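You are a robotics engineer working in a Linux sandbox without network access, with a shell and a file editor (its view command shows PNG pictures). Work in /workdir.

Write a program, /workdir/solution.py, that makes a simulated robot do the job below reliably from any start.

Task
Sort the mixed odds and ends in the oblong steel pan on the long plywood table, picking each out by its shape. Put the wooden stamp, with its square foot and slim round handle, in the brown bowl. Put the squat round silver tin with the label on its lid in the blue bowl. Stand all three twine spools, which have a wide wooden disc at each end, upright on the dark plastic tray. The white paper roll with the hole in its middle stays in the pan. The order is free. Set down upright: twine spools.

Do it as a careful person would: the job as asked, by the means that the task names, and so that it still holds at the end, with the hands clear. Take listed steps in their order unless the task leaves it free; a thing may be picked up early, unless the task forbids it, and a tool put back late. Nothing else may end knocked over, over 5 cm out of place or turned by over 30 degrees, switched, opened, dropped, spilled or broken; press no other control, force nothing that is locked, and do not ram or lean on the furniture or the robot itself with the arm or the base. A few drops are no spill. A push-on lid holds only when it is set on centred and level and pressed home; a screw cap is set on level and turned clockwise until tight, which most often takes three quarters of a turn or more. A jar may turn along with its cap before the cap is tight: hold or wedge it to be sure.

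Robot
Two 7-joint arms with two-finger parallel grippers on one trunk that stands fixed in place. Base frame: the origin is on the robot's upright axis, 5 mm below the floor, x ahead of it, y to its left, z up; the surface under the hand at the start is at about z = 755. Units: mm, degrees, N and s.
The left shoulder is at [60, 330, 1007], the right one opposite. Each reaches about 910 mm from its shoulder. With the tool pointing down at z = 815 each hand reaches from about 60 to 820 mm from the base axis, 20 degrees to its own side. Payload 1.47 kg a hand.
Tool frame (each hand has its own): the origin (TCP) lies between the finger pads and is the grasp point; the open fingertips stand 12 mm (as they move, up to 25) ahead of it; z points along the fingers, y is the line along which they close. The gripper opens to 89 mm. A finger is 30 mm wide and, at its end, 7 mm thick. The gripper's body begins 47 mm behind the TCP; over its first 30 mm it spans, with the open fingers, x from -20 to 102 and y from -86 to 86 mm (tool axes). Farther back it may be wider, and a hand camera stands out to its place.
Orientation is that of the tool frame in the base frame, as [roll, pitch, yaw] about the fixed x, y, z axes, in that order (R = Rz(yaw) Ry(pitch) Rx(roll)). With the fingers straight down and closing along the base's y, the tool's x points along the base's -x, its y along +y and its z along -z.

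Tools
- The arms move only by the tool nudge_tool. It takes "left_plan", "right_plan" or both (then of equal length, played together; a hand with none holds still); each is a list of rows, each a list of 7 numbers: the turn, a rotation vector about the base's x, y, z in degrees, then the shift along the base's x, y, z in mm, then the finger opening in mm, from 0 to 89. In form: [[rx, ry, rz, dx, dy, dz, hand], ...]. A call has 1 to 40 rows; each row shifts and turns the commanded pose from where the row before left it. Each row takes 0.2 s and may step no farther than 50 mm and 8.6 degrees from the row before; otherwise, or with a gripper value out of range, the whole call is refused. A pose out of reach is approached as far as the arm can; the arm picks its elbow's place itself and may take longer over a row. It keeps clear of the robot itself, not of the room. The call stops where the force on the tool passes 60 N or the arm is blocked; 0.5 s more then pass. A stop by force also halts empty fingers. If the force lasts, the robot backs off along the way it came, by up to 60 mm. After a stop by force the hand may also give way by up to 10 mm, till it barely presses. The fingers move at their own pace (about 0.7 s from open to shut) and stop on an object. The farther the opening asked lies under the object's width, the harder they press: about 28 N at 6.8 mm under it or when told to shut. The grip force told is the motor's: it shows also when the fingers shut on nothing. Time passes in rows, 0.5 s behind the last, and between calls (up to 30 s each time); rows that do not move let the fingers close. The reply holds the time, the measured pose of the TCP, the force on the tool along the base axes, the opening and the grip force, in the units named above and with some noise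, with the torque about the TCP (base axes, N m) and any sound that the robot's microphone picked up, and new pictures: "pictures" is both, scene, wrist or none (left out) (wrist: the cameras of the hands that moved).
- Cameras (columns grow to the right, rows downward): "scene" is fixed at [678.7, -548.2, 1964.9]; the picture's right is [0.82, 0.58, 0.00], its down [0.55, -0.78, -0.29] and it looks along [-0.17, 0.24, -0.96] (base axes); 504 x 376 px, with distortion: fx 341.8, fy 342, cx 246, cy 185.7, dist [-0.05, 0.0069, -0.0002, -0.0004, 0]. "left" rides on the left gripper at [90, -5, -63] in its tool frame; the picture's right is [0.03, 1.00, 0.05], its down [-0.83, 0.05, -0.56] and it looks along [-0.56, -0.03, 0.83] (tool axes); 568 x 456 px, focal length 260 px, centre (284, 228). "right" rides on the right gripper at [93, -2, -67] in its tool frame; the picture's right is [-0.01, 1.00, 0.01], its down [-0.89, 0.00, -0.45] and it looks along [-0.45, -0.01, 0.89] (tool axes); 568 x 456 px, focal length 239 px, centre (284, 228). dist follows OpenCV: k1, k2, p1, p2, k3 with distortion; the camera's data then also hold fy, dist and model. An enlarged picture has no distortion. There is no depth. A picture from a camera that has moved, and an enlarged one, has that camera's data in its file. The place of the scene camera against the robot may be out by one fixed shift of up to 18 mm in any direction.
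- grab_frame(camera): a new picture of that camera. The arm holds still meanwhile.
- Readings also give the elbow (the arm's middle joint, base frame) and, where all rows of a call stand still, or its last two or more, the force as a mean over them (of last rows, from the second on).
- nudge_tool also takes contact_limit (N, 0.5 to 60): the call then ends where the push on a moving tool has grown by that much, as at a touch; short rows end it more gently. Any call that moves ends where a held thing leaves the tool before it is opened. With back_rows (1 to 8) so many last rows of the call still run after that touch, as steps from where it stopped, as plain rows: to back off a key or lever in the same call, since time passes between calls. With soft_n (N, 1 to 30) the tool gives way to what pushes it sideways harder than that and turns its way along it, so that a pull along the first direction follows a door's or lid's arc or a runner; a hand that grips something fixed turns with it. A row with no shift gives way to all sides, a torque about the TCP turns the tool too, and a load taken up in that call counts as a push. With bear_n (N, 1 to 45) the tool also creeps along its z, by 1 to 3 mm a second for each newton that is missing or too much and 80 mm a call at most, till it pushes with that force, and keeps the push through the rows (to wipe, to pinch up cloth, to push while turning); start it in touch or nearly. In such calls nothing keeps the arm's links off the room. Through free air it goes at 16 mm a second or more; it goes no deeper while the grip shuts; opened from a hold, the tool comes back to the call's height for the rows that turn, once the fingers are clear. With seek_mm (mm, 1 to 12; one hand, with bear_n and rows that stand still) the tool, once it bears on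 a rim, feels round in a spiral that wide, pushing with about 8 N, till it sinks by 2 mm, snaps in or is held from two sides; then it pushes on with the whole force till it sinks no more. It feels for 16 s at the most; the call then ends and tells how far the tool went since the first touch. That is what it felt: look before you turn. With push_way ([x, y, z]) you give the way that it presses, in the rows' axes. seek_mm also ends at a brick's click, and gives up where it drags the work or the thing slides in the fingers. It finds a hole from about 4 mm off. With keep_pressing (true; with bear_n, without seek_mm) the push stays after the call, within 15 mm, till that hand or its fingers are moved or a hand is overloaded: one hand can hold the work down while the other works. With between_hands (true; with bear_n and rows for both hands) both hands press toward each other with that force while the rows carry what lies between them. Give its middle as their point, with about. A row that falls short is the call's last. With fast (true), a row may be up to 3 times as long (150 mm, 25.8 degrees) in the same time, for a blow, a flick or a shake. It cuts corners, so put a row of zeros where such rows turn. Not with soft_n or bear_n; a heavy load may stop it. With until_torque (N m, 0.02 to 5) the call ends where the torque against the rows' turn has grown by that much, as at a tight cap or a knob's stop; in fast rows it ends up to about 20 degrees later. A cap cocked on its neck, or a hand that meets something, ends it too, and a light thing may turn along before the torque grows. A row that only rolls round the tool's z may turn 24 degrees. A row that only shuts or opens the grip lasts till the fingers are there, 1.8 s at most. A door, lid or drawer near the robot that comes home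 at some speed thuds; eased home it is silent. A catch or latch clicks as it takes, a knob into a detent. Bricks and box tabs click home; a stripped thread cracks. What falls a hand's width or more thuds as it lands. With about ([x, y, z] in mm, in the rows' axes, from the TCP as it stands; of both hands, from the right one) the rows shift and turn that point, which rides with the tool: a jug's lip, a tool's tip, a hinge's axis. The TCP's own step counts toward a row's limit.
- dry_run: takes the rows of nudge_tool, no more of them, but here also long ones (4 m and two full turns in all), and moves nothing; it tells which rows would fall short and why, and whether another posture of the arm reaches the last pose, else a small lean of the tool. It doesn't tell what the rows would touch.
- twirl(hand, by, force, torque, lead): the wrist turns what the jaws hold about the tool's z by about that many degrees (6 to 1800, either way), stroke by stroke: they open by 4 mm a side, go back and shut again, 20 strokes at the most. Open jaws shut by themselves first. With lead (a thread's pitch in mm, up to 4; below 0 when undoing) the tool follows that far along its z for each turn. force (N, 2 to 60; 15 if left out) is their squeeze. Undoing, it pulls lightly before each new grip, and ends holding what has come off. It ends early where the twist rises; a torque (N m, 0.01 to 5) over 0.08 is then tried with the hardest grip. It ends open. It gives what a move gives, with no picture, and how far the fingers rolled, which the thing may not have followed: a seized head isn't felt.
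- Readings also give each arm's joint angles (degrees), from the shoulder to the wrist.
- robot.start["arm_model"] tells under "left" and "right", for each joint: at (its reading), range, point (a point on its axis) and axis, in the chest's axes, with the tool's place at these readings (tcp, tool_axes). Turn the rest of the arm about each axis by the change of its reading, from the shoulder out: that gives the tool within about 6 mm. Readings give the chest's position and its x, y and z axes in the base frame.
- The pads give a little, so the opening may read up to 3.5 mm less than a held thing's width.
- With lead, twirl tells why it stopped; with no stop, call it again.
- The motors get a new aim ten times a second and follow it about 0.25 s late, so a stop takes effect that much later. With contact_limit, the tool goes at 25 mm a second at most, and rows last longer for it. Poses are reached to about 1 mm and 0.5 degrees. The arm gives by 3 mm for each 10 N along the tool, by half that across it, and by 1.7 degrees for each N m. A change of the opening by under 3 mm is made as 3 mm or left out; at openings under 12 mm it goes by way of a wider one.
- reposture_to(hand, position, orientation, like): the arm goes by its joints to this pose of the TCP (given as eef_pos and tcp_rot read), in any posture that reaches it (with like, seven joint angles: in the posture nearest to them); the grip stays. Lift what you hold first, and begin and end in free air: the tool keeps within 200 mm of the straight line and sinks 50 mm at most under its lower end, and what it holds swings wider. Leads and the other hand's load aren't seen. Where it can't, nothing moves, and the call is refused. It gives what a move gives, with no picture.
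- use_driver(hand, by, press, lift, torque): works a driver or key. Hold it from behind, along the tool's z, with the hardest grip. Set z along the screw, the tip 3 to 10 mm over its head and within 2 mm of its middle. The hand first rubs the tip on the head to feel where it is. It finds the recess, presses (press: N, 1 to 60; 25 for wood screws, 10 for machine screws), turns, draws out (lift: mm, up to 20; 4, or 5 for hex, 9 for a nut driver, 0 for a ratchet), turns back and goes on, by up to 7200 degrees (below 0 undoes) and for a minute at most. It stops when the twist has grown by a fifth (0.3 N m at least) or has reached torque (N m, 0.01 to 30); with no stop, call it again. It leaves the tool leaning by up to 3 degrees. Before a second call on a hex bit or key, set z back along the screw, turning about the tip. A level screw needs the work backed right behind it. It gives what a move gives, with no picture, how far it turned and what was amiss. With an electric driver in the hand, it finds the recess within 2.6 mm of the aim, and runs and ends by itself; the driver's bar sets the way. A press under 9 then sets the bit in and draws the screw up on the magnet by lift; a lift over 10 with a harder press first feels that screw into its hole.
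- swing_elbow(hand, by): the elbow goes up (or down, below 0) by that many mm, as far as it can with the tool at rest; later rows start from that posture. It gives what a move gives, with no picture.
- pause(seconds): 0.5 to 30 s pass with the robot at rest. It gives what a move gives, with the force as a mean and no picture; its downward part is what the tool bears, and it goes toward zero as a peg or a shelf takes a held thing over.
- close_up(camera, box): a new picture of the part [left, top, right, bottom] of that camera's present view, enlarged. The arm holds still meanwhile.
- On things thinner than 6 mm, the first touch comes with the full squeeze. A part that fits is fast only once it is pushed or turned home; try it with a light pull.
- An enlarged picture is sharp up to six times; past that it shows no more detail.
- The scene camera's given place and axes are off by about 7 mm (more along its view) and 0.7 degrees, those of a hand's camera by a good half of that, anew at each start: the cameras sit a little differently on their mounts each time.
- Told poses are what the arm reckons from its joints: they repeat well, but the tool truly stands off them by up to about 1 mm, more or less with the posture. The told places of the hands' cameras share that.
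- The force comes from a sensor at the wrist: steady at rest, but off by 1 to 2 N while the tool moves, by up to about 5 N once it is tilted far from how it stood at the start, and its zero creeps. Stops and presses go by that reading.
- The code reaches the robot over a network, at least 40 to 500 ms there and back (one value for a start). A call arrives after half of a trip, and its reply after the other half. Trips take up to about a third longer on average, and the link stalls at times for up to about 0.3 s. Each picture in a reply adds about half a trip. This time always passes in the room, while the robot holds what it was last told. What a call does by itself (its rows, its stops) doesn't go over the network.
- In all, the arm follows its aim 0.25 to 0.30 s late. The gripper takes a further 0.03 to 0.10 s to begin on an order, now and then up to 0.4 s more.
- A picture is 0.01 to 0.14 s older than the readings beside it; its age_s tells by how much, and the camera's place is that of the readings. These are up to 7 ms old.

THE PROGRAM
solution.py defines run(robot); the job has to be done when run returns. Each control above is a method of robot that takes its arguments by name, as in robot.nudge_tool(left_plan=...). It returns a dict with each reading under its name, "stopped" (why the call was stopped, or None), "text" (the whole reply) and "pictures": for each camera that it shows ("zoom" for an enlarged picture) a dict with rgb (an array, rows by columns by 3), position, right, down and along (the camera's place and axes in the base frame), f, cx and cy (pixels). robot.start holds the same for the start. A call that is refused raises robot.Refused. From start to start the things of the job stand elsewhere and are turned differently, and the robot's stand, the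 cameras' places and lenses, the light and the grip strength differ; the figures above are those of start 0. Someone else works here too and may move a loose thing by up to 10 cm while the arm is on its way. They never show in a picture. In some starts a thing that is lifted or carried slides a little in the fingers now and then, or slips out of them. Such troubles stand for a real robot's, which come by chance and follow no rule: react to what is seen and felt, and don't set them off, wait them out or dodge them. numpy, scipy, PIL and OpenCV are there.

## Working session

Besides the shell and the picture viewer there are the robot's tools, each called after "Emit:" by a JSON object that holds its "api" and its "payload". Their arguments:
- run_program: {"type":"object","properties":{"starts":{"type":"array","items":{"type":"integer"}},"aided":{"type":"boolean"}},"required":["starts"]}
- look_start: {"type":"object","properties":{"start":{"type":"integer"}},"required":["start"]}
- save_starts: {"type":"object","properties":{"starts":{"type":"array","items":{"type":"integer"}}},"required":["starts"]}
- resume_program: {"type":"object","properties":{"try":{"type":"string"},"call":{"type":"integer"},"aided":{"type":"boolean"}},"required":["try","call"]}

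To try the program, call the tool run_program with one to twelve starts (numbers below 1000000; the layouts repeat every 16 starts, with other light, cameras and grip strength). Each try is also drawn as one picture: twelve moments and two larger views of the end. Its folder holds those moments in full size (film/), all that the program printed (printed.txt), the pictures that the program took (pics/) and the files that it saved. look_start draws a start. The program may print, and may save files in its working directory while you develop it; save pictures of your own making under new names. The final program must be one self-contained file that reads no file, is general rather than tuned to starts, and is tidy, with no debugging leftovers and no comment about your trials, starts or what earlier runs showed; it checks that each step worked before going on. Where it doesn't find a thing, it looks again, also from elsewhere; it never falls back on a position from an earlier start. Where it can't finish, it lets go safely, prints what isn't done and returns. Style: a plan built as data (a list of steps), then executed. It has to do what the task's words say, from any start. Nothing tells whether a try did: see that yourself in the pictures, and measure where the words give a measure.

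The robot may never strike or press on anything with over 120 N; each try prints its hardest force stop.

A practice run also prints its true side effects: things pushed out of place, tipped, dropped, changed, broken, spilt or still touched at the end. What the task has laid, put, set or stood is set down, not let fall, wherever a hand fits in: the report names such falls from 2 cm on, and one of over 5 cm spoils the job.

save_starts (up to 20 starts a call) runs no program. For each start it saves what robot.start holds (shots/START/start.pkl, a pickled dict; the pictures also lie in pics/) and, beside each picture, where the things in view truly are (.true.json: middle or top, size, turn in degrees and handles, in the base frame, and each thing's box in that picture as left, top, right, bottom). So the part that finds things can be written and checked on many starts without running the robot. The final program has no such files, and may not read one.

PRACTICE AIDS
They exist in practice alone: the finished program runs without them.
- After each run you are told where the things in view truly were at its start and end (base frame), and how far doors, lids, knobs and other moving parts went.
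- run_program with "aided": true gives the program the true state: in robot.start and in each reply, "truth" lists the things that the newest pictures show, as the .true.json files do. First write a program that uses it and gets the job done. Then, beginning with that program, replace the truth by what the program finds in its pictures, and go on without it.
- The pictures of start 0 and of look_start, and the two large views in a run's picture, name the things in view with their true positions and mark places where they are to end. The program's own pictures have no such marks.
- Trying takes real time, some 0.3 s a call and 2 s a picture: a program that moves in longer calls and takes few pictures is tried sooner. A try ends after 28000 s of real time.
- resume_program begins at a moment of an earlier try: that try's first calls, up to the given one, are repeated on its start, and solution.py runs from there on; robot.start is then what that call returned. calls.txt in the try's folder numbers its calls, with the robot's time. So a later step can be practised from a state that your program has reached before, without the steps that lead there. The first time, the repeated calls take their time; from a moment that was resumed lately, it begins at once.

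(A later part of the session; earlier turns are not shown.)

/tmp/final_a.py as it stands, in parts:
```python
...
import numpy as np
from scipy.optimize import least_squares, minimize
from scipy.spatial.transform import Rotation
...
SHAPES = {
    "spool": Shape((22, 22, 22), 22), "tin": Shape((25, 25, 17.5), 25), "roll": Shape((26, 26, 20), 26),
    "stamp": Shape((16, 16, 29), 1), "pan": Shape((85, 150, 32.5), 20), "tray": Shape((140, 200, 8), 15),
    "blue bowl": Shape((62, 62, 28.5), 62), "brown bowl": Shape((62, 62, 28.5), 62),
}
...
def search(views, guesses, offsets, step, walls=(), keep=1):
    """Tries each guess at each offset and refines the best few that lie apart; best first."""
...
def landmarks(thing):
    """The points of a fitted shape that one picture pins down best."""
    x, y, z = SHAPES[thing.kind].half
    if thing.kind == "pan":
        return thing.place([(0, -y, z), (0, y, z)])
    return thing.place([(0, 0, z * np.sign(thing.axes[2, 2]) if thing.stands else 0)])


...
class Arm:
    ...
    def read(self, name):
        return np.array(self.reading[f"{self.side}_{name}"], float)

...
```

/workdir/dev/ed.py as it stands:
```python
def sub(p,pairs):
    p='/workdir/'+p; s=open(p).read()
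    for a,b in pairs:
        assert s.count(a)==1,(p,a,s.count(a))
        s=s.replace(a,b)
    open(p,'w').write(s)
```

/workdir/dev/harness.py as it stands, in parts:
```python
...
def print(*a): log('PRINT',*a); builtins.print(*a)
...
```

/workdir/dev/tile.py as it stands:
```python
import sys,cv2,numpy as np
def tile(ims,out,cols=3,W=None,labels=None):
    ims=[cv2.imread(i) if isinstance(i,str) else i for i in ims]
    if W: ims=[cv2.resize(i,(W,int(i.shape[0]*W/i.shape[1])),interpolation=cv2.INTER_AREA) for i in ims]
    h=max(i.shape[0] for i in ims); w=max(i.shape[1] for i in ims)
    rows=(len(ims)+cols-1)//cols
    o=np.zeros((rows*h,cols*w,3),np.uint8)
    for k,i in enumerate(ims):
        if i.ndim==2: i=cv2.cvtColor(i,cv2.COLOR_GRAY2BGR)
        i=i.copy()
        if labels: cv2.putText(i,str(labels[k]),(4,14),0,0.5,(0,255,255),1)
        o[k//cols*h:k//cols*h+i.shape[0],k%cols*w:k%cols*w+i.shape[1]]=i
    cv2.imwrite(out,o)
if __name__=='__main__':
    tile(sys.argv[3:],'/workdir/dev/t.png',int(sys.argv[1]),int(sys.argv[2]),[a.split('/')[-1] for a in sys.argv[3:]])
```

Emit:
{"api": "run_program", "payload": {"starts": [137,138,139,140,2045,3006,4015,5008,6001,7011,8004,9015]}}

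```text
start 137: the program ran to its end; ended at 316 s after 145 calls; force stops 0; side effects: none; picture: runs/021_start137/film.png
truly, at the start (base frame, mm): loyalty stamp middle [471.0, 76.0, 788.0], turned -113.0 degrees; curry bowl middle [453.0, 353.0, 783.0], turned 23.0 degrees; film tin middle [520.0, 208.0, 776.0], turned 95.0 degrees; rice bowl middle [701.0, -286.0, 783.0], turned 15.0 degrees; twine spool middle [457.0, 194.0, 781.0], turned 118.0 degrees; black serving tray middle [809.0, 92.0, 763.0], turned -170.0 degrees; twine spool middle [559.0, 31.0, 781.0], turned 176.0 degrees; twine spool middle [491.0, 21.0, 781.0], turned 104.0 degrees; steel pan middle [512.0, 101.0, 786.0], turned 10.0 degrees; label roll middle [546.0, 108.0, 779.0], turned 10.0 degrees
truly, at the end (base frame, mm): loyalty stamp middle [453.0, 353.0, 789.0], turned -86.0 degrees; curry bowl middle [454.0, 353.0, 783.0], turned 23.0 degrees; film tin middle [701.0, -286.0, 777.0], turned 19.0 degrees; rice bowl middle [701.0, -286.0, 783.0], turned 15.0 degrees; twine spool middle [716.0, 208.0, 781.0], turned 141.0 degrees; black serving tray middle [809.0, 92.0, 763.0], turned -170.0 degrees; twine spool middle [732.0, 119.0, 781.0], turned 177.0 degrees; twine spool middle [748.0, 30.0, 781.0], turned 86.0 degrees
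Done: all things are seen in their places.

start 138: the program ran to its end; ended at 293 s after 140 calls; force stops 0; side effects: none; picture: runs/021_start138/film.png
truly, at the start (base frame, mm): loyalty stamp middle [497.0, 154.0, 786.0], turned -103.0 degrees; curry bowl middle [500.0, -235.0, 781.0], turned -126.0 degrees; film tin middle [540.0, 292.0, 774.0], turned 19.0 degrees; rice bowl middle [695.0, 544.0, 781.0], turned -147.0 degrees; twine spool middle [479.0, 275.0, 779.0], turned -77.0 degrees; black serving tray middle [825.0, 207.0, 761.0], turned -18.0 degrees; twine spool middle [569.0, 90.0, 779.0], turned -62.0 degrees; twine spool middle [484.0, 82.0, 779.0], turned -56.0 degrees; steel pan middle [518.0, 179.0, 787.0], turned 1.0 degrees; label roll middle [553.0, 179.0, 777.0], turned 1.0 degrees
truly, at the end (base frame, mm): loyalty stamp middle [500.0, -235.0, 787.0], turned -139.0 degrees; curry bowl middle [501.0, -235.0, 781.0], turned -127.0 degrees; film tin middle [695.0, 544.0, 775.0], turned -28.0 degrees; rice bowl middle [695.0, 544.0, 781.0], turned -147.0 degrees; twine spool middle [748.0, 199.0, 779.0], turned -87.0 degrees; black serving tray middle [825.0, 207.0, 761.0], turned -18.0 degrees; twine spool middle [720.0, 113.0, 779.0], turned -68.0 degrees; twine spool middle [776.0, 285.0, 779.0], turned -35.0 degrees
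Done: all things are seen in their places.

start 139: the program ran to its end; ended at 366 s after 143 calls; force stops 0; side effects: none; picture: runs/021_start139/film.png
truly, at the start (base frame, mm): loyalty stamp middle [483.0, 83.0, 780.0], turned 177.0 degrees; curry bowl middle [585.0, 530.0, 775.0], turned -91.0 degrees; film tin middle [532.0, 193.0, 768.0], turned 46.0 degrees; rice bowl middle [517.0, -324.0, 775.0], turned -91.0 degrees; twine spool middle [450.0, 173.0, 773.0], turned -107.0 degrees; black serving tray middle [832.0, 101.0, 755.0], turned 98.0 degrees; twine spool middle [557.0, 1.0, 773.0], turned 174.0 degrees; twine spool middle [472.0, -6.0, 773.0], turned 8.0 degrees; label roll middle [540.0, 84.0, 771.0], turned 6.0 degrees; steel pan middle [505.0, 80.0, 779.0], turned 6.0 degrees
truly, at the end (base frame, mm): loyalty stamp middle [583.0, 531.0, 781.0], turned -143.0 degrees; curry bowl middle [585.0, 530.0, 775.0], turned -91.0 degrees; film tin middle [518.0, -323.0, 769.0], turned -14.0 degrees; rice bowl middle [516.0, -323.0, 775.0], turned -91.0 degrees; twine spool middle [695.0, 152.0, 773.0], turned -124.0 degrees; black serving tray middle [832.0, 101.0, 755.0], turned 98.0 degrees; twine spool middle [783.0, 165.0, 773.0], turned 167.0 degrees; twine spool middle [694.0, 72.0, 773.0], turned 1.0 degrees
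Done: all things are seen in their places.

start 140: the program ran to its end; ended at 365 s after 163 calls; force stops 0; side effects: none; picture: runs/021_start140/film.png
truly, at the start (base frame, mm): loyalty stamp middle [503.0, 51.0, 776.0], turned -163.0 degrees; curry bowl middle [440.0, 490.0, 771.0], turned -70.0 degrees; film tin middle [555.0, 151.0, 764.0], turned -120.0 degrees; rice bowl middle [480.0, -218.0, 771.0], turned -119.0 degrees; twine spool middle [497.0, 159.0, 769.0], turned -96.0 degrees; black serving tray middle [815.0, 95.0, 751.0], turned -162.0 degrees; twine spool middle [587.0, -21.0, 769.0], turned -23.0 degrees; twine spool middle [527.0, -22.0, 769.0], turned -96.0 degrees; steel pan middle [536.0, 69.0, 776.0], turned 7.0 degrees; label roll middle [571.0, 73.0, 767.0], turned 7.0 degrees
truly, at the end (base frame, mm): loyalty stamp middle [440.0, 489.0, 777.0], turned -116.0 degrees; curry bowl middle [440.0, 490.0, 771.0], turned -70.0 degrees; film tin middle [481.0, -217.0, 765.0], turned -148.0 degrees; rice bowl middle [480.0, -218.0, 771.0], turned -118.0 degrees; twine spool middle [796.0, 225.0, 769.0], turned -121.0 degrees; black serving tray middle [815.0, 95.0, 751.0], turned -162.0 degrees; twine spool middle [710.0, 197.0, 769.0], turned -40.0 degrees; twine spool middle [737.0, 112.0, 769.0], turned -79.0 degrees
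Starting afresh: the stamp is not where it was expected
Done: all things are seen in their places.

start 2045: the program ran to its end; ended at 337 s after 139 calls; force stops 0; side effects: none; picture: runs/021_start2045/film.png
truly, at the start (base frame, mm): loyalty stamp middle [481.0, 155.0, 779.0], turned 36.0 degrees; curry bowl middle [453.0, 609.0, 774.0], turned -171.0 degrees; film tin middle [580.0, 207.0, 767.0], turned 169.0 degrees; rice bowl middle [398.0, -177.0, 774.0], turned 108.0 degrees; twine spool middle [511.0, 235.0, 772.0], turned 73.0 degrees; black serving tray middle [866.0, 113.0, 753.0], turned 59.0 degrees; twine spool middle [512.0, 17.0, 772.0], turned -37.0 degrees; twine spool middle [445.0, 49.0, 772.0], turned 63.0 degrees; label roll middle [543.0, 116.0, 770.0], turned -19.0 degrees; steel pan middle [509.0, 128.0, 779.0], turned -19.0 degrees
truly, at the end (base frame, mm): loyalty stamp middle [453.0, 609.0, 779.0], turned 95.0 degrees; curry bowl middle [453.0, 609.0, 774.0], turned -171.0 degrees; film tin middle [398.0, -177.0, 768.0], turned 131.0 degrees; rice bowl middle [398.0, -177.0, 774.0], turned 108.0 degrees; twine spool middle [766.0, 199.0, 771.0], turned 45.0 degrees; black serving tray middle [866.0, 113.0, 753.0], turned 59.0 degrees; twine spool middle [719.0, 122.0, 771.0], turned 6.0 degrees; twine spool middle [808.0, 115.0, 771.0], turned 77.0 degrees
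Done: all things are seen in their places.

start 3006: the program ran to its end; ended at 327 s after 151 calls; force stops 0; side effects: none; picture: runs/021_start3006/film.png
truly, at the start (base frame, mm): loyalty stamp middle [497.0, 92.0, 780.0], turned 159.0 degrees; curry bowl middle [543.0, 436.0, 775.0], turned -26.0 degrees; film tin middle [570.0, 199.0, 768.0], turned -32.0 degrees; rice bowl middle [529.0, -201.0, 775.0], turned 66.0 degrees; twine spool middle [502.0, 205.0, 773.0], turned -150.0 degrees; black serving tray middle [869.0, 133.0, 755.0], turned -37.0 degrees; twine spool middle [556.0, 1.0, 773.0], turned -126.0 degrees; twine spool middle [481.0, 24.0, 773.0], turned -122.0 degrees; steel pan middle [521.0, 105.0, 780.0], turned -6.0 degrees; label roll middle [556.0, 101.0, 771.0], turned -6.0 degrees
truly, at the end (base frame, mm): loyalty stamp middle [541.0, 435.0, 781.0], turned -172.0 degrees; curry bowl middle [543.0, 436.0, 775.0], turned -26.0 degrees; film tin middle [528.0, -201.0, 769.0], turned -117.0 degrees; rice bowl middle [529.0, -201.0, 775.0], turned 66.0 degrees; twine spool middle [784.0, 144.0, 773.0], turned 172.0 degrees; black serving tray middle [869.0, 133.0, 755.0], turned -37.0 degrees; twine spool middle [728.0, 72.0, 773.0], turned -111.0 degrees; twine spool middle [832.0, 207.0, 773.0], turned -125.0 degrees
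Starting afresh: the spool is not where it was expected
Done: all things are seen in their places.

start 4015: the program ran to its end; ended at 365 s after 162 calls; force stops 0; side effects: none; picture: runs/021_start4015/film.png
truly, at the start (base frame, mm): loyalty stamp middle [448.0, 75.0, 789.0], turned -74.0 degrees; curry bowl middle [550.0, 447.0, 784.0], turned -107.0 degrees; film tin middle [522.0, 190.0, 777.0], turned -75.0 degrees; rice bowl middle [579.0, -305.0, 784.0], turned 148.0 degrees; twine spool middle [452.0, 170.0, 782.0], turned 164.0 degrees; black serving tray middle [788.0, 77.0, 764.0], turned -170.0 degrees; twine spool middle [558.0, 8.0, 782.0], turned 130.0 degrees; twine spool middle [498.0, -6.0, 782.0], turned -23.0 degrees; steel pan middle [505.0, 90.0, 789.0], turned 8.0 degrees; label roll middle [540.0, 95.0, 780.0], turned 8.0 degrees
truly, at the end (base frame, mm): loyalty stamp middle [551.0, 443.0, 790.0], turned -63.0 degrees; curry bowl middle [550.0, 447.0, 784.0], turned -107.0 degrees; film tin middle [579.0, -304.0, 778.0], turned -123.0 degrees; rice bowl middle [579.0, -305.0, 784.0], turned 148.0 degrees; twine spool middle [710.0, 106.0, 782.0], turned 158.0 degrees; black serving tray middle [788.0, 77.0, 764.0], turned -170.0 degrees; twine spool middle [695.0, 194.0, 782.0], turned 136.0 degrees; twine spool middle [739.0, -62.0, 782.0], turned -55.0 degrees
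Starting afresh: the tin slipped out of the fingers
Done: all things are seen in their places.

start 5008: the program ran to its end; ended at 312 s after 141 calls; force stops 0; side effects: none; picture: runs/021_start5008/film.png
truly, at the start (base frame, mm): loyalty stamp middle [525.0, -220.0, 788.0], turned 152.0 degrees; curry bowl middle [836.0, 83.0, 783.0], turned -166.0 degrees; film tin middle [641.0, -218.0, 777.0], turned -62.0 degrees; rice bowl middle [271.0, -674.0, 783.0], turned -106.0 degrees; twine spool middle [600.0, -171.0, 781.0], turned 78.0 degrees; black serving tray middle [801.0, -459.0, 763.0], turned -59.0 degrees; twine spool middle [511.0, -342.0, 781.0], turned -28.0 degrees; twine spool middle [467.0, -305.0, 781.0], turned 7.0 degrees; label roll middle [573.0, -293.0, 779.0], turned -47.0 degrees; steel pan middle [549.0, -267.0, 789.0], turned -47.0 degrees
truly, at the end (base frame, mm): loyalty stamp middle [834.0, 83.0, 789.0], turned -177.0 degrees; curry bowl middle [836.0, 83.0, 783.0], turned -166.0 degrees; film tin middle [272.0, -675.0, 777.0], turned -126.0 degrees; rice bowl middle [271.0, -675.0, 783.0], turned -106.0 degrees; twine spool middle [733.0, -419.0, 781.0], turned -19.0 degrees; black serving tray middle [801.0, -459.0, 763.0], turned -59.0 degrees; twine spool middle [655.0, -464.0, 781.0], turned -35.0 degrees; twine spool middle [701.0, -542.0, 781.0], turned -18.0 degrees
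Done: all things are seen in their places.

start 6001: the program ran to its end; ended at 353 s after 144 calls; force stops 0; side effects: none; picture: runs/021_start6001/film.png
truly, at the start (base frame, mm): loyalty stamp middle [493.0, -68.0, 783.0], turned 36.0 degrees; curry bowl middle [429.0, -339.0, 778.0], turned 48.0 degrees; film tin middle [574.0, 33.0, 771.0], turned 147.0 degrees; rice bowl middle [586.0, 264.0, 778.0], turned -123.0 degrees; twine spool middle [499.0, 44.0, 776.0], turned -75.0 degrees; black serving tray middle [840.0, -115.0, 758.0], turned 16.0 degrees; twine spool middle [538.0, -147.0, 776.0], turned 92.0 degrees; twine spool middle [474.0, -131.0, 776.0], turned -91.0 degrees; steel pan middle [523.0, -60.0, 783.0], turned -11.0 degrees; label roll middle [558.0, -67.0, 774.0], turned -11.0 degrees
truly, at the end (base frame, mm): loyalty stamp middle [429.0, -339.0, 784.0], turned 10.0 degrees; curry bowl middle [430.0, -340.0, 778.0], turned 48.0 degrees; film tin middle [585.0, 262.0, 772.0], turned 104.0 degrees; rice bowl middle [586.0, 262.0, 778.0], turned -123.0 degrees; twine spool middle [771.0, -123.0, 776.0], turned -56.0 degrees; black serving tray middle [840.0, -115.0, 758.0], turned 16.0 degrees; twine spool middle [745.0, -36.0, 776.0], turned 96.0 degrees; twine spool middle [796.0, -209.0, 776.0], turned -95.0 degrees
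Done: all things are seen in their places.

start 7011: the program ran to its end; ended at 368 s after 147 calls; force stops 0; side effects: none; picture: runs/021_start7011/film.png
truly, at the start (base frame, mm): loyalty stamp middle [510.0, 58.0, 777.0], turned 7.0 degrees; curry bowl middle [721.0, 355.0, 772.0], turned -163.0 degrees; film tin middle [601.0, 148.0, 765.0], turned -67.0 degrees; rice bowl middle [696.0, -293.0, 772.0], turned 167.0 degrees; twine spool middle [544.0, 159.0, 770.0], turned 73.0 degrees; black serving tray middle [841.0, 52.0, 752.0], turned -21.0 degrees; twine spool middle [550.0, -52.0, 770.0], turned -180.0 degrees; twine spool middle [492.0, -6.0, 770.0], turned 110.0 degrees; steel pan middle [545.0, 59.0, 774.0], turned -18.0 degrees; label roll middle [578.0, 49.0, 768.0], turned -18.0 degrees
truly, at the end (base frame, mm): loyalty stamp middle [719.0, 355.0, 778.0], turned 41.0 degrees; curry bowl middle [722.0, 355.0, 772.0], turned -163.0 degrees; film tin middle [696.0, -295.0, 766.0], turned -111.0 degrees; rice bowl middle [695.0, -294.0, 772.0], turned 168.0 degrees; twine spool middle [803.0, 154.0, 770.0], turned 48.0 degrees; black serving tray middle [841.0, 52.0, 752.0], turned -21.0 degrees; twine spool middle [728.0, -43.0, 770.0], turned -84.0 degrees; twine spool middle [771.0, 70.0, 770.0], turned 125.0 degrees
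Done: all things are seen in their places.

start 8004: the program ran to its end; ended at 319 s after 139 calls; force stops 0; side effects: none; picture: runs/021_start8004/film.png
truly, at the start (base frame, mm): loyalty stamp middle [542.0, 205.0, 788.0], turned 108.0 degrees; curry bowl middle [739.0, -150.0, 784.0], turned -29.0 degrees; film tin middle [587.0, 289.0, 777.0], turned 38.0 degrees; rice bowl middle [550.0, 613.0, 784.0], turned 0.0 degrees; twine spool middle [531.0, 308.0, 781.0], turned 51.0 degrees; black serving tray middle [894.0, 203.0, 763.0], turned 27.0 degrees; twine spool middle [600.0, 125.0, 781.0], turned -66.0 degrees; twine spool middle [534.0, 119.0, 781.0], turned -164.0 degrees; steel pan middle [564.0, 222.0, 789.0], turned 1.0 degrees; label roll middle [599.0, 223.0, 779.0], turned 1.0 degrees
truly, at the end (base frame, mm): loyalty stamp middle [742.0, -150.0, 789.0], turned 81.0 degrees; curry bowl middle [739.0, -149.0, 784.0], turned -30.0 degrees; film tin middle [552.0, 615.0, 778.0], turned 110.0 degrees; rice bowl middle [550.0, 613.0, 784.0], turned 0.0 degrees; twine spool middle [854.0, 336.0, 781.0], turned 51.0 degrees; black serving tray middle [895.0, 202.0, 763.0], turned 27.0 degrees; twine spool middle [820.0, 206.0, 781.0], turned -57.0 degrees; twine spool middle [780.0, 286.0, 781.0], turned -131.0 degrees
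Done: all things are seen in their places.

start 9015: the program ran to its end; ended at 317 s after 142 calls; force stops 0; side effects: none; picture: runs/021_start9015/film.png
truly, at the start (base frame, mm): loyalty stamp middle [476.0, 46.0, 787.0], turned 85.0 degrees; curry bowl middle [620.0, -361.0, 783.0], turned -122.0 degrees; film tin middle [535.0, 136.0, 776.0], turned 32.0 degrees; rice bowl middle [411.0, 432.0, 783.0], turned -112.0 degrees; twine spool middle [478.0, 113.0, 780.0], turned 168.0 degrees; black serving tray middle [857.0, -9.0, 763.0], turned 19.0 degrees; twine spool middle [567.0, -47.0, 780.0], turned 85.0 degrees; twine spool middle [495.0, -75.0, 780.0], turned 50.0 degrees; steel pan middle [515.0, 30.0, 785.0], turned 8.0 degrees; label roll middle [549.0, 35.0, 778.0], turned 8.0 degrees
truly, at the end (base frame, mm): loyalty stamp middle [620.0, -361.0, 789.0], turned 40.0 degrees; curry bowl middle [620.0, -361.0, 783.0], turned -122.0 degrees; film tin middle [410.0, 432.0, 777.0], turned -12.0 degrees; rice bowl middle [413.0, 432.0, 783.0], turned -112.0 degrees; twine spool middle [806.0, -78.0, 781.0], turned 60.0 degrees; black serving tray middle [857.0, -9.0, 763.0], turned 19.0 degrees; twine spool middle [777.0, 6.0, 781.0], turned 60.0 degrees; twine spool middle [749.0, 92.0, 781.0], turned 151.0 degrees
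Done: all things are seen in their places.
```

```bash
cd /workdir && python3 - <<'EOF'
import glob,re,collections,numpy as np
S=collections.defaultdict(list); C=collections.defaultdict(list); extra=[]; dz=[]
for f in sorted(glob.glob('runs/019*/log.txt')):
    last=0; L=open(f).read().split('\n')
    for l in L:
        if l.startswith('SURVEY'):
            for p in l[7:].split(' [')[0].split(' | '):
                k,v=p.split()[:2]; S[k].append(float(v))
            if '[]' not in l or float(re.search(r'cpu (\d+)',l)[1])>25: extra.append((f[5:18],l[:200]))
        m=re.match(r'\s+conf (\w+) (\w+)\s+([\d.]+) d([\d.]+)',l)
        if m: C[m[1],m[2]].append((float(m[3]),float(m[4])))
        m=re.match(r'\s+set dz (\S+)',l)
        if m: dz.append(float(m[1]))
        if 'STOP' in l or 'spot False' in l: extra.append((f[5:18],l[:200]))
for k,v in S.items(): print(k,len(v),np.percentile(v,[0,5,50]).round(2))
for k,v in sorted(C.items()): v=np.array(v); print(k,len(v),'min score',v[:,0].min(),'max d',v[:,1].max())
print('dz',min(dz),max(dz)); print(*extra,sep='\n')
EOF
python3 - <<'EOF'
import sys,glob,cv2; sys.path.insert(0,'/workdir/dev')
from tile import tile
import os
ims=[];L=[]
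for d in sorted(glob.glob('/workdir/runs/021*')):
    f=sorted(glob.glob(d+'/film/*'))
    ims.append(cv2.imread(d+'/film.png')[600:1000,52:588]); L.append(d.split('start')[-1])
os.chdir('/workdir/dev'); tile(ims,'ends021.png',4,420,L); print(f[-4:])
EOF
```

```text
tray 40 [0.86 0.87 0.92]
pan 40 [0.74 0.83 0.9 ]
blue 40 [0.88 0.88 0.96]
brown 40 [0.7  0.71 0.78]
spool 120 [0.68 0.72 0.8 ]
roll 40 [0.77 0.78 0.82]
stamp 40 [0.66 0.66 0.7 ]
tin 40 [0.56 0.61 0.64]
('approach', 'pan') 39 min score 0.6 max d 2.9
('approach', 'roll') 23 min score 0.69 max d 1.2
('approach', 'spool') 62 min score 0.61 max d 1.9
('approach', 'stamp') 17 min score 0.59 max d 1.6
('approach', 'tin') 18 min score 0.55 max d 2.3
('let_go', 'spool') 36 min score 0.71 max d 1.5
('let_go', 'stamp') 12 min score 0.66 max d 4.3
('let_go', 'tin') 12 min score 0.6 max d 3.0
('reach_in', 'spool') 71 min score 0.58 max d 2.6
('reach_in', 'stamp') 24 min score 0.51 max d 1.8
('reach_in', 'tin') 22 min score 0.54 max d 2.0
dz -0.7 12.2

['/workdir/runs/021_start9015/film/08_214s.png', '/workdir/runs/021_start9015/film/09_253s.png', '/workdir/runs/021_start9015/film/10_283s.png', '/workdir/runs/021_start9015/film/11_317s.png']
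```

View /workdir/dev/ends021.png

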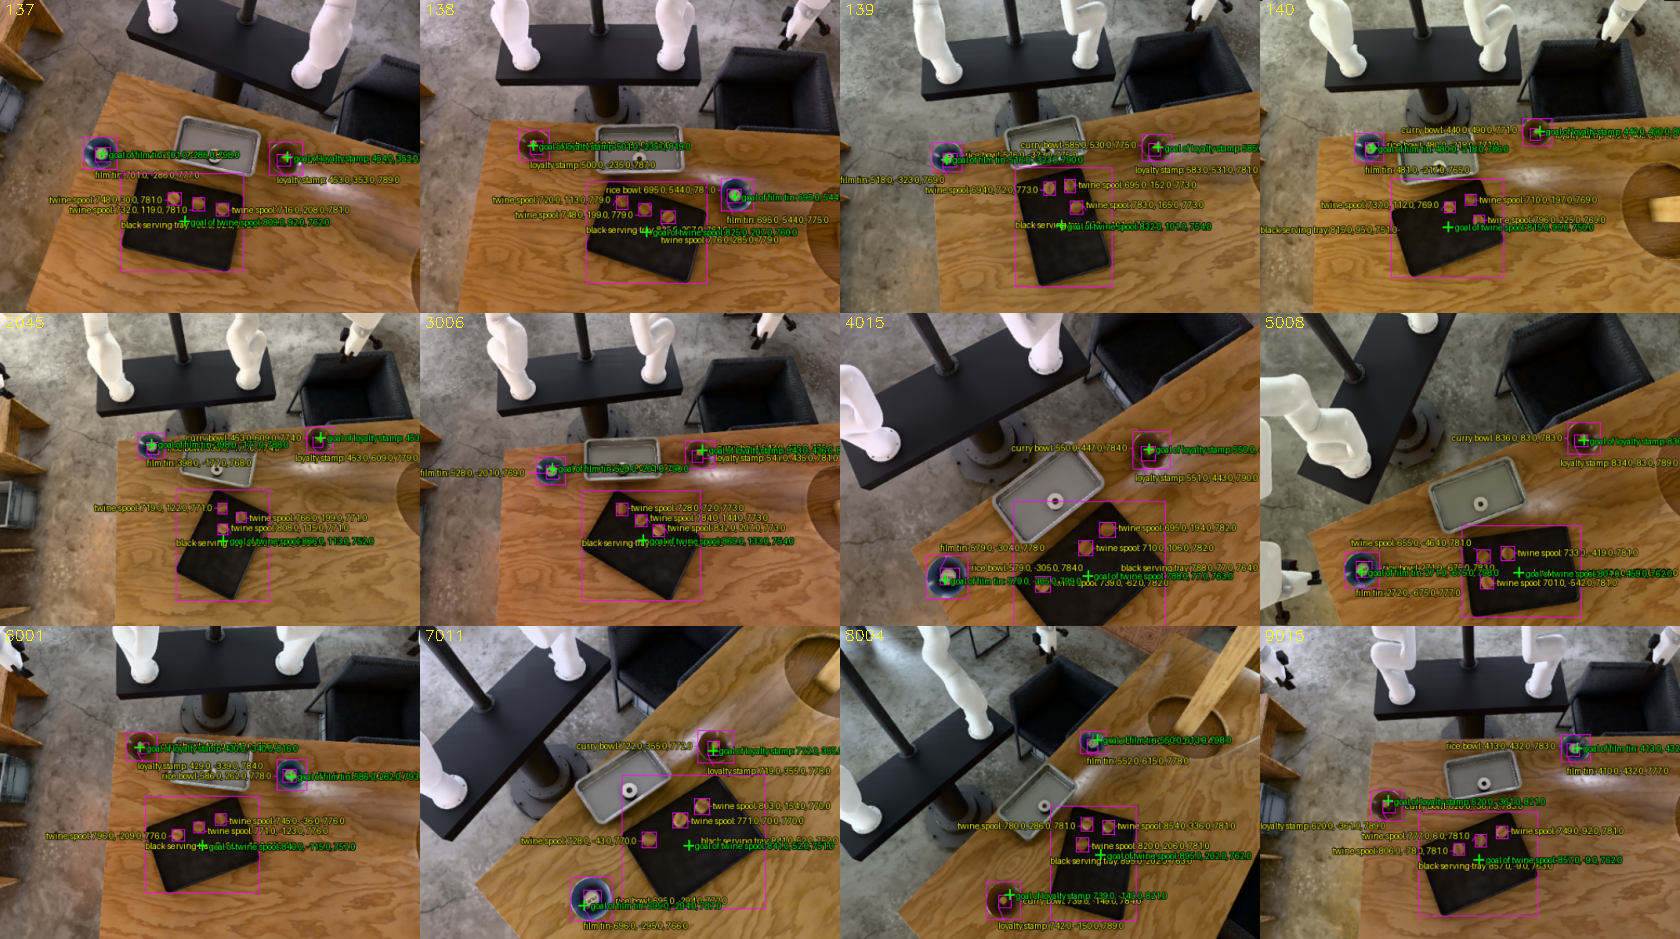

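```bash
cd /workdir && grep -H "set dz" runs/019*/log.txt | awk '$4>3' ; grep -B8 -A3 "set dz 12.2" runs/019*/log.txt | cut -c1-160; grep -h SURVEY runs/019*/log.txt | grep -E "tin 0.5" | cut -c1-200
```

```text
runs/019_start127/log.txt:    set dz 4.8 w 41.6
runs/019_start130/log.txt:    set dz 12.2 w 24.8
runs/019_start130/log.txt-    conf approach spool 0.77 d1.5
runs/019_start130/log.txt-    conf approach stamp 0.62 d0.2
runs/019_start130/log.txt- ROUTE stamp left lean 8 8 tw 2 open 43 merit 9.3 brown bowl
runs/019_start130/log.txt-    conf reach_in stamp 0.61 d0.7
runs/019_start130/log.txt-    conf reach_in stamp 0.66 d1.6
runs/019_start130/log.txt-    took w 24.8
runs/019_start130/log.txt-    spot True brown 0.75
runs/019_start130/log.txt-    spot True brown 0.75
runs/019_start130/log.txt:    set dz 12.2 w 24.8
runs/019_start130/log.txt-    conf let_go stamp 0.66 d4.3
runs/019_start130/log.txt-    conf approach pan 0.66 d0.7
runs/019_start130/log.txt-    conf approach roll 0.81 d0.6
SURVEY tray 0.94 | pan 0.92 | blue  0.96 | brown 0.72 | roll 0.83 | spool 0.83 | spool 0.77 | spool 0.74 | stamp 0.74 | tin 0.56 [] cpu 19 pics 60
```

```bash
cd /workdir && python3 - <<'EOF'
import sys; sys.path.insert(0,'/workdir/dev')
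from ed import sub
sub('src/a_shapes.py',[("import least_squares, minimize","import least_squares")])
sub('src/b_vision.py',[("    x, y, z = SHAPES[thing.kind].half\n    if thing.kind == \"pan\"","    _, y, z = SHAPES[thing.kind].half\n    if thing.kind == \"pan\"")])
EOF
cat src/*.py > solution.py && diff /tmp/final_a.py solution.py; python3 -c "import solution" && md5sum solution.py
```

```text
16c16
< from scipy.optimize import least_squares, minimize
---
> from scipy.optimize import least_squares
501c501
<     x, y, z = SHAPES[thing.kind].half
---
>     _, y, z = SHAPES[thing.kind].half
ed17d9e9d6c15b34a5f9990102ce0977  solution.py
```

Emit:
{"api": "run_program", "payload": {"starts": [160002,240005,320006,400008,480003,560009,640011,720012,800007,880001,960010,992014]}}

```text
start 160002: the program ran to its end; ended at 312 s after 142 calls; force stops 0; side effects: none; picture: runs/022_start160002/film.png
truly, at the start (base frame, mm): loyalty stamp middle [464.0, -259.0, 775.0], turned 174.0 degrees; curry bowl middle [716.0, 37.0, 771.0], turned -133.0 degrees; film tin middle [606.0, -255.0, 764.0], turned 98.0 degrees; rice bowl middle [361.0, -686.0, 771.0], turned -171.0 degrees; twine spool middle [537.0, -233.0, 768.0], turned 147.0 degrees; black serving tray middle [748.0, -560.0, 750.0], turned -25.0 degrees; twine spool middle [456.0, -399.0, 768.0], turned 20.0 degrees; twine spool middle [410.0, -341.0, 768.0], turned -155.0 degrees; label roll middle [519.0, -335.0, 766.0], turned -51.0 degrees; steel pan middle [496.0, -308.0, 775.0], turned -51.0 degrees
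truly, at the end (base frame, mm): loyalty stamp middle [717.0, 38.0, 776.0], turned -159.0 degrees; curry bowl middle [716.0, 36.0, 771.0], turned -133.0 degrees; film tin middle [363.0, -686.0, 765.0], turned 13.0 degrees; rice bowl middle [362.0, -686.0, 771.0], turned -171.0 degrees; twine spool middle [687.0, -531.0, 768.0], turned 135.0 degrees; black serving tray middle [748.0, -560.0, 750.0], turned -25.0 degrees; twine spool middle [649.0, -612.0, 768.0], turned 31.0 degrees; twine spool middle [726.0, -450.0, 768.0], turned -162.0 degrees
Done: all things are seen in their places.

start 240005: the program ran to its end; ended at 322 s after 138 calls; force stops 0; side effects: none; picture: runs/022_start240005/film.png
truly, at the start (base frame, mm): loyalty stamp middle [441.0, 52.0, 786.0], turned 108.0 degrees; curry bowl middle [587.0, -331.0, 781.0], turned 55.0 degrees; film tin middle [511.0, 167.0, 774.0], turned 48.0 degrees; rice bowl middle [498.0, 536.0, 781.0], turned 53.0 degrees; twine spool middle [438.0, 162.0, 779.0], turned -86.0 degrees; black serving tray middle [780.0, 178.0, 761.0], turned -168.0 degrees; twine spool middle [523.0, -21.0, 779.0], turned -48.0 degrees; twine spool middle [453.0, -38.0, 779.0], turned -97.0 degrees; steel pan middle [483.0, 62.0, 785.0], turned 5.0 degrees; label roll middle [518.0, 65.0, 777.0], turned 5.0 degrees
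truly, at the end (base frame, mm): loyalty stamp middle [589.0, -328.0, 787.0], turned 74.0 degrees; curry bowl middle [587.0, -331.0, 781.0], turned 55.0 degrees; film tin middle [499.0, 534.0, 775.0], turned 15.0 degrees; rice bowl middle [498.0, 535.0, 781.0], turned 54.0 degrees; twine spool middle [688.0, 291.0, 779.0], turned -45.0 degrees; black serving tray middle [780.0, 178.0, 761.0], turned -168.0 degrees; twine spool middle [715.0, 113.0, 779.0], turned -37.0 degrees; twine spool middle [706.0, 203.0, 779.0], turned -150.0 degrees
Done: all things are seen in their places.

start 320006: the program ran to its end; ended at 376 s after 158 calls; force stops 0; side effects: none; picture: runs/022_start320006/film.png
truly, at the start (base frame, mm): loyalty stamp middle [443.0, -300.0, 776.0], turned -28.0 degrees; curry bowl middle [722.0, -12.0, 771.0], turned -133.0 degrees; film tin middle [593.0, -297.0, 764.0], turned -175.0 degrees; rice bowl middle [363.0, -696.0, 771.0], turned 48.0 degrees; twine spool middle [534.0, -255.0, 769.0], turned -17.0 degrees; black serving tray middle [743.0, -580.0, 751.0], turned -62.0 degrees; twine spool middle [439.0, -414.0, 769.0], turned 21.0 degrees; twine spool middle [389.0, -358.0, 769.0], turned 91.0 degrees; label roll middle [513.0, -355.0, 767.0], turned -53.0 degrees; steel pan middle [492.0, -327.0, 777.0], turned -53.0 degrees
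truly, at the end (base frame, mm): loyalty stamp middle [721.0, -12.0, 777.0], turned 5.0 degrees; curry bowl middle [723.0, -12.0, 771.0], turned -133.0 degrees; film tin middle [364.0, -697.0, 765.0], turned 150.0 degrees; rice bowl middle [363.0, -696.0, 771.0], turned 48.0 degrees; twine spool middle [676.0, -538.0, 769.0], turned -30.0 degrees; black serving tray middle [743.0, -580.0, 751.0], turned -62.0 degrees; twine spool middle [639.0, -660.0, 769.0], turned 9.0 degrees; twine spool middle [596.0, -580.0, 769.0], turned 79.0 degrees
Starting afresh: the tin is not where it was expected
Done: all things are seen in their places.

start 400008: the program ran to its end; ended at 394 s after 159 calls; force stops 0; side effects: none; picture: runs/022_start400008/film.png
truly, at the start (base frame, mm): loyalty stamp middle [425.0, 25.0, 777.0], turned 166.0 degrees; curry bowl middle [491.0, -365.0, 772.0], turned 140.0 degrees; film tin middle [503.0, 73.0, 765.0], turned 165.0 degrees; rice bowl middle [487.0, 436.0, 772.0], turned -172.0 degrees; twine spool middle [419.0, 103.0, 770.0], turned -106.0 degrees; black serving tray middle [827.0, -43.0, 752.0], turned -161.0 degrees; twine spool middle [506.0, -87.0, 770.0], turned -51.0 degrees; twine spool middle [427.0, -95.0, 770.0], turned 18.0 degrees; label roll middle [497.0, 4.0, 768.0], turned 1.0 degrees; steel pan middle [462.0, 4.0, 774.0], turned 1.0 degrees
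truly, at the end (base frame, mm): loyalty stamp middle [492.0, -365.0, 778.0], turned 108.0 degrees; curry bowl middle [492.0, -365.0, 772.0], turned 140.0 degrees; film tin middle [489.0, 436.0, 766.0], turned 155.0 degrees; rice bowl middle [488.0, 437.0, 772.0], turned -172.0 degrees; twine spool middle [797.0, -167.0, 770.0], turned -112.0 degrees; black serving tray middle [827.0, -43.0, 752.0], turned -161.0 degrees; twine spool middle [767.0, -82.0, 770.0], turned -14.0 degrees; twine spool middle [718.0, 59.0, 770.0], turned 128.0 degrees
Starting afresh: the spool is not where it was expected
Done: all things are seen in their places.

start 480003: the program ran to its end; ended at 426 s after 158 calls; force stops 0; side effects: none; picture: runs/022_start480003/film.png
truly, at the start (base frame, mm): loyalty stamp middle [510.0, 58.0, 777.0], turned 7.0 degrees; curry bowl middle [721.0, 355.0, 772.0], turned -163.0 degrees; film tin middle [601.0, 148.0, 765.0], turned -67.0 degrees; rice bowl middle [696.0, -293.0, 772.0], turned 167.0 degrees; twine spool middle [544.0, 159.0, 770.0], turned 73.0 degrees; black serving tray middle [841.0, 52.0, 752.0], turned -21.0 degrees; twine spool middle [550.0, -52.0, 770.0], turned -180.0 degrees; twine spool middle [492.0, -6.0, 770.0], turned 110.0 degrees; label roll middle [578.0, 49.0, 768.0], turned -18.0 degrees; steel pan middle [545.0, 59.0, 774.0], turned -18.0 degrees
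truly, at the end (base frame, mm): loyalty stamp middle [720.0, 355.0, 778.0], turned 40.0 degrees; curry bowl middle [722.0, 355.0, 772.0], turned -163.0 degrees; film tin middle [697.0, -293.0, 766.0], turned -102.0 degrees; rice bowl middle [697.0, -293.0, 772.0], turned 167.0 degrees; twine spool middle [795.0, 154.0, 770.0], turned 48.0 degrees; black serving tray middle [841.0, 52.0, 752.0], turned -21.0 degrees; twine spool middle [773.0, 66.0, 770.0], turned -109.0 degrees; twine spool middle [718.0, -51.0, 770.0], turned 124.0 degrees
Starting afresh: the spool is not where it was expected
Done: all things are seen in their places.

start 560009: the program ran to its end; ended at 414 s after 162 calls; force stops 0; side effects: none; picture: runs/022_start560009/film.png
truly, at the start (base frame, mm): loyalty stamp middle [471.0, 76.0, 788.0], turned -113.0 degrees; curry bowl middle [453.0, 353.0, 783.0], turned 23.0 degrees; film tin middle [521.0, 208.0, 776.0], turned 95.0 degrees; rice bowl middle [701.0, -286.0, 783.0], turned 15.0 degrees; twine spool middle [457.0, 193.0, 781.0], turned 118.0 degrees; black serving tray middle [809.0, 92.0, 763.0], turned -170.0 degrees; twine spool middle [559.0, 31.0, 781.0], turned 176.0 degrees; twine spool middle [491.0, 21.0, 781.0], turned 104.0 degrees; steel pan middle [512.0, 101.0, 786.0], turned 10.0 degrees; label roll middle [546.0, 107.0, 779.0], turned 10.0 degrees
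truly, at the end (base frame, mm): loyalty stamp middle [453.0, 351.0, 789.0], turned -86.0 degrees; curry bowl middle [454.0, 353.0, 783.0], turned 23.0 degrees; film tin middle [700.0, -287.0, 777.0], turned -2.0 degrees; rice bowl middle [701.0, -286.0, 783.0], turned 15.0 degrees; twine spool middle [716.0, 206.0, 781.0], turned 143.0 degrees; black serving tray middle [809.0, 92.0, 763.0], turned -170.0 degrees; twine spool middle [734.0, 108.0, 781.0], turned 176.0 degrees; twine spool middle [804.0, 224.0, 781.0], turned 99.0 degrees
Starting afresh: the tin slipped out of the fingers
Done: all things are seen in their places.

start 640011: the program ran to its end; ended at 383 s after 177 calls; force stops 0; side effects: none; picture: runs/022_start640011/film.png
truly, at the start (base frame, mm): loyalty stamp middle [483.0, 83.0, 780.0], turned 177.0 degrees; curry bowl middle [585.0, 530.0, 775.0], turned -91.0 degrees; film tin middle [532.0, 192.0, 768.0], turned 46.0 degrees; rice bowl middle [517.0, -324.0, 775.0], turned -91.0 degrees; twine spool middle [450.0, 173.0, 773.0], turned -107.0 degrees; black serving tray middle [832.0, 101.0, 755.0], turned 98.0 degrees; twine spool middle [557.0, 1.0, 773.0], turned 174.0 degrees; twine spool middle [472.0, -6.0, 773.0], turned 8.0 degrees; steel pan middle [505.0, 80.0, 779.0], turned 6.0 degrees; label roll middle [540.0, 84.0, 771.0], turned 6.0 degrees
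truly, at the end (base frame, mm): loyalty stamp middle [584.0, 529.0, 781.0], turned -138.0 degrees; curry bowl middle [585.0, 530.0, 775.0], turned -91.0 degrees; film tin middle [517.0, -323.0, 769.0], turned -13.0 degrees; rice bowl middle [515.0, -324.0, 775.0], turned -91.0 degrees; twine spool middle [693.0, 153.0, 773.0], turned -141.0 degrees; black serving tray middle [832.0, 101.0, 755.0], turned 98.0 degrees; twine spool middle [782.0, 166.0, 773.0], turned 168.0 degrees; twine spool middle [705.0, 65.0, 773.0], turned -3.0 degrees
Starting afresh: the spool is not where it was expected
Starting afresh: the spool slipped out of the fingers
Done: all things are seen in their places.

start 720012: the program ran to its end; ended at 335 s after 145 calls; force stops 0; side effects: none; picture: runs/022_start720012/film.png
truly, at the start (base frame, mm): loyalty stamp middle [503.0, 51.0, 776.0], turned -163.0 degrees; curry bowl middle [440.0, 490.0, 771.0], turned -70.0 degrees; film tin middle [555.0, 151.0, 764.0], turned -120.0 degrees; rice bowl middle [480.0, -218.0, 771.0], turned -118.0 degrees; twine spool middle [497.0, 159.0, 769.0], turned -96.0 degrees; black serving tray middle [815.0, 96.0, 751.0], turned -162.0 degrees; twine spool middle [587.0, -21.0, 769.0], turned -23.0 degrees; twine spool middle [527.0, -22.0, 769.0], turned -96.0 degrees; steel pan middle [536.0, 69.0, 776.0], turned 7.0 degrees; label roll middle [571.0, 74.0, 767.0], turned 7.0 degrees
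truly, at the end (base frame, mm): loyalty stamp middle [440.0, 489.0, 777.0], turned -110.0 degrees; curry bowl middle [441.0, 490.0, 771.0], turned -70.0 degrees; film tin middle [478.0, -219.0, 765.0], turned -156.0 degrees; rice bowl middle [479.0, -219.0, 771.0], turned -119.0 degrees; twine spool middle [792.0, 225.0, 769.0], turned -134.0 degrees; black serving tray middle [815.0, 96.0, 751.0], turned -162.0 degrees; twine spool middle [708.0, 198.0, 769.0], turned -41.0 degrees; twine spool middle [734.0, 112.0, 769.0], turned -78.0 degrees
Done: all things are seen in their places.

start 800007: the program ran to its end; ended at 396 s after 172 calls; force stops 0; side effects: none; picture: runs/022_start800007/film.png
truly, at the start (base frame, mm): loyalty stamp middle [476.0, 46.0, 787.0], turned 85.0 degrees; curry bowl middle [620.0, -361.0, 783.0], turned -122.0 degrees; film tin middle [535.0, 136.0, 776.0], turned 32.0 degrees; rice bowl middle [411.0, 432.0, 783.0], turned -112.0 degrees; twine spool middle [478.0, 113.0, 780.0], turned 168.0 degrees; black serving tray middle [857.0, -9.0, 763.0], turned 19.0 degrees; twine spool middle [567.0, -47.0, 780.0], turned 85.0 degrees; twine spool middle [495.0, -75.0, 780.0], turned 50.0 degrees; steel pan middle [515.0, 30.0, 785.0], turned 8.0 degrees; label roll middle [549.0, 35.0, 778.0], turned 8.0 degrees
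truly, at the end (base frame, mm): loyalty stamp middle [620.0, -360.0, 789.0], turned 40.0 degrees; curry bowl middle [620.0, -361.0, 783.0], turned -122.0 degrees; film tin middle [409.0, 430.0, 777.0], turned -11.0 degrees; rice bowl middle [411.0, 432.0, 783.0], turned -111.0 degrees; twine spool middle [744.0, 92.0, 781.0], turned 100.0 degrees; black serving tray middle [857.0, -9.0, 763.0], turned 19.0 degrees; twine spool middle [773.0, 7.0, 781.0], turned 60.0 degrees; twine spool middle [802.0, -78.0, 781.0], turned 42.0 degrees
Starting afresh: the spool slipped out of the fingers
Starting afresh: the spool is not where it was expected
Done: all things are seen in their places.

start 880001: the program ran to its end; ended at 309 s after 140 calls; force stops 0; side effects: none; picture: runs/022_start880001/film.png
truly, at the start (base frame, mm): loyalty stamp middle [493.0, -68.0, 783.0], turned 36.0 degrees; curry bowl middle [429.0, -339.0, 778.0], turned 48.0 degrees; film tin middle [574.0, 32.0, 771.0], turned 147.0 degrees; rice bowl middle [586.0, 263.0, 778.0], turned -123.0 degrees; twine spool middle [499.0, 44.0, 776.0], turned -75.0 degrees; black serving tray middle [840.0, -115.0, 758.0], turned 16.0 degrees; twine spool middle [538.0, -147.0, 776.0], turned 92.0 degrees; twine spool middle [474.0, -131.0, 776.0], turned -91.0 degrees; steel pan middle [523.0, -60.0, 783.0], turned -11.0 degrees; label roll middle [558.0, -67.0, 774.0], turned -11.0 degrees
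truly, at the end (base frame, mm): loyalty stamp middle [430.0, -339.0, 784.0], turned 10.0 degrees; curry bowl middle [429.0, -339.0, 778.0], turned 48.0 degrees; film tin middle [586.0, 262.0, 772.0], turned 104.0 degrees; rice bowl middle [586.0, 263.0, 778.0], turned -123.0 degrees; twine spool middle [770.0, -123.0, 776.0], turned -58.0 degrees; black serving tray middle [840.0, -115.0, 758.0], turned 16.0 degrees; twine spool middle [795.0, -210.0, 776.0], turned 83.0 degrees; twine spool middle [745.0, -37.0, 776.0], turned -83.0 degrees
Done: all things are seen in their places.

start 960010: the program ran to its end; ended at 299 s after 139 calls; force stops 0; side effects: none; picture: runs/022_start960010/film.png
truly, at the start (base frame, mm): loyalty stamp middle [497.0, 154.0, 786.0], turned -103.0 degrees; curry bowl middle [500.0, -235.0, 781.0], turned -126.0 degrees; film tin middle [540.0, 292.0, 774.0], turned 19.0 degrees; rice bowl middle [695.0, 544.0, 781.0], turned -147.0 degrees; twine spool middle [479.0, 275.0, 779.0], turned -77.0 degrees; black serving tray middle [825.0, 207.0, 761.0], turned -18.0 degrees; twine spool middle [569.0, 90.0, 779.0], turned -62.0 degrees; twine spool middle [484.0, 82.0, 779.0], turned -56.0 degrees; steel pan middle [518.0, 179.0, 787.0], turned 1.0 degrees; label roll middle [553.0, 179.0, 777.0], turned 1.0 degrees
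truly, at the end (base frame, mm): loyalty stamp middle [501.0, -235.0, 787.0], turned -138.0 degrees; curry bowl middle [501.0, -235.0, 781.0], turned -126.0 degrees; film tin middle [695.0, 545.0, 775.0], turned -28.0 degrees; rice bowl middle [695.0, 545.0, 781.0], turned -147.0 degrees; twine spool middle [751.0, 210.0, 779.0], turned -85.0 degrees; black serving tray middle [825.0, 207.0, 761.0], turned -18.0 degrees; twine spool middle [723.0, 124.0, 779.0], turned -67.0 degrees; twine spool middle [778.0, 295.0, 779.0], turned -35.0 degrees
Done: all things are seen in their places.

start 992014: the program ran to its end; ended at 332 s after 147 calls; force stops 0; side effects: none; picture: runs/022_start992014/film.png
truly, at the start (base frame, mm): loyalty stamp middle [497.0, 92.0, 780.0], turned 159.0 degrees; curry bowl middle [543.0, 436.0, 775.0], turned -26.0 degrees; film tin middle [570.0, 199.0, 768.0], turned -32.0 degrees; rice bowl middle [529.0, -201.0, 775.0], turned 66.0 degrees; twine spool middle [502.0, 205.0, 773.0], turned -150.0 degrees; black serving tray middle [869.0, 133.0, 755.0], turned -37.0 degrees; twine spool middle [556.0, 1.0, 773.0], turned -126.0 degrees; twine spool middle [481.0, 24.0, 773.0], turned -122.0 degrees; steel pan middle [521.0, 105.0, 780.0], turned -6.0 degrees; label roll middle [556.0, 101.0, 771.0], turned -6.0 degrees
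truly, at the end (base frame, mm): loyalty stamp middle [542.0, 436.0, 781.0], turned -165.0 degrees; curry bowl middle [543.0, 436.0, 775.0], turned -26.0 degrees; film tin middle [529.0, -202.0, 769.0], turned -116.0 degrees; rice bowl middle [529.0, -201.0, 775.0], turned 66.0 degrees; twine spool middle [789.0, 143.0, 773.0], turned -143.0 degrees; black serving tray middle [869.0, 133.0, 755.0], turned -37.0 degrees; twine spool middle [735.0, 72.0, 773.0], turned -117.0 degrees; twine spool middle [829.0, 213.0, 773.0], turned -107.0 degrees
Starting afresh: the spool is not where it was expected
Done: all things are seen in their places.
```

```bash
cd /workdir && md5sum solution.py runs/022_start992014/solution.py && ls runs/022_start640011/pics | sed -n '1,4p;60,66p'; sed -n '40,46p' runs/022_start640011/calls.txt | cut -c1-200; python3 - <<'EOF'
import sys,glob,cv2,os,re; sys.path.insert(0,'/workdir/dev')
from tile import tile
os.chdir('/workdir/dev'); ims=[];L=[]
for d in sorted(glob.glob('/workdir/runs/022*')):
    ims.append(cv2.imread(sorted(glob.glob(d+'/film/*'))[-1])); L.append(d.split('start')[-1])
tile(ims,'ends022.png',4,440,L)
ims=[];L=[]
for s in (320006,400008,480003,560009,640011,800007,992014):
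    P=sorted(glob.glob(f'/workdir/runs/022_start{s}/pics/*.png')); hand=[bool(re.search('left|right',os.path.basename(p))) for p in P]
    ends=[i for i in range(1,len(P)-1) if hand[i] and not hand[i+1] and i>20][:-1]
    print(s,len(P),[os.path.basename(P[i]) for i in ends])
    for i in ends:
        for j in (i-1,i,i+3): ims.append(cv2.resize(cv2.imread(P[j]),(568,456))); L.append(f'{s} {os.path.basename(P[j])[:-4]}')
if ims: tile(ims,'restarts022.png',6,300,L)
EOF
```

```text
ed17d9e9d6c15b34a5f9990102ce0977  solution.py
ed17d9e9d6c15b34a5f9990102ce0977  runs/022_start992014/solution.py
000_left.json
000_left.png
000_right.json
000_right.png
074_right.png
079_left.json
079_left.png
082_left.json
082_left.png
086_zoom.json
086_zoom.png
40 133.8 s grab_frame
41 135.7 s nudge_tool
42 138.2 s nudge_tool
43 138.3 s grab_frame
44 140.5 s nudge_tool
45 140.8 s grab_frame
46 142.4 s nudge_tool
320006 71 ['082_right.png']
400008 69 ['051_left.png']
480003 69 ['054_right.png']
560009 68 ['083_right.png']
640011 80 ['082_left.png', '101_left.png']
800007 76 ['076_left.png', '097_left.png']
992014 65 ['095_left.png']
```

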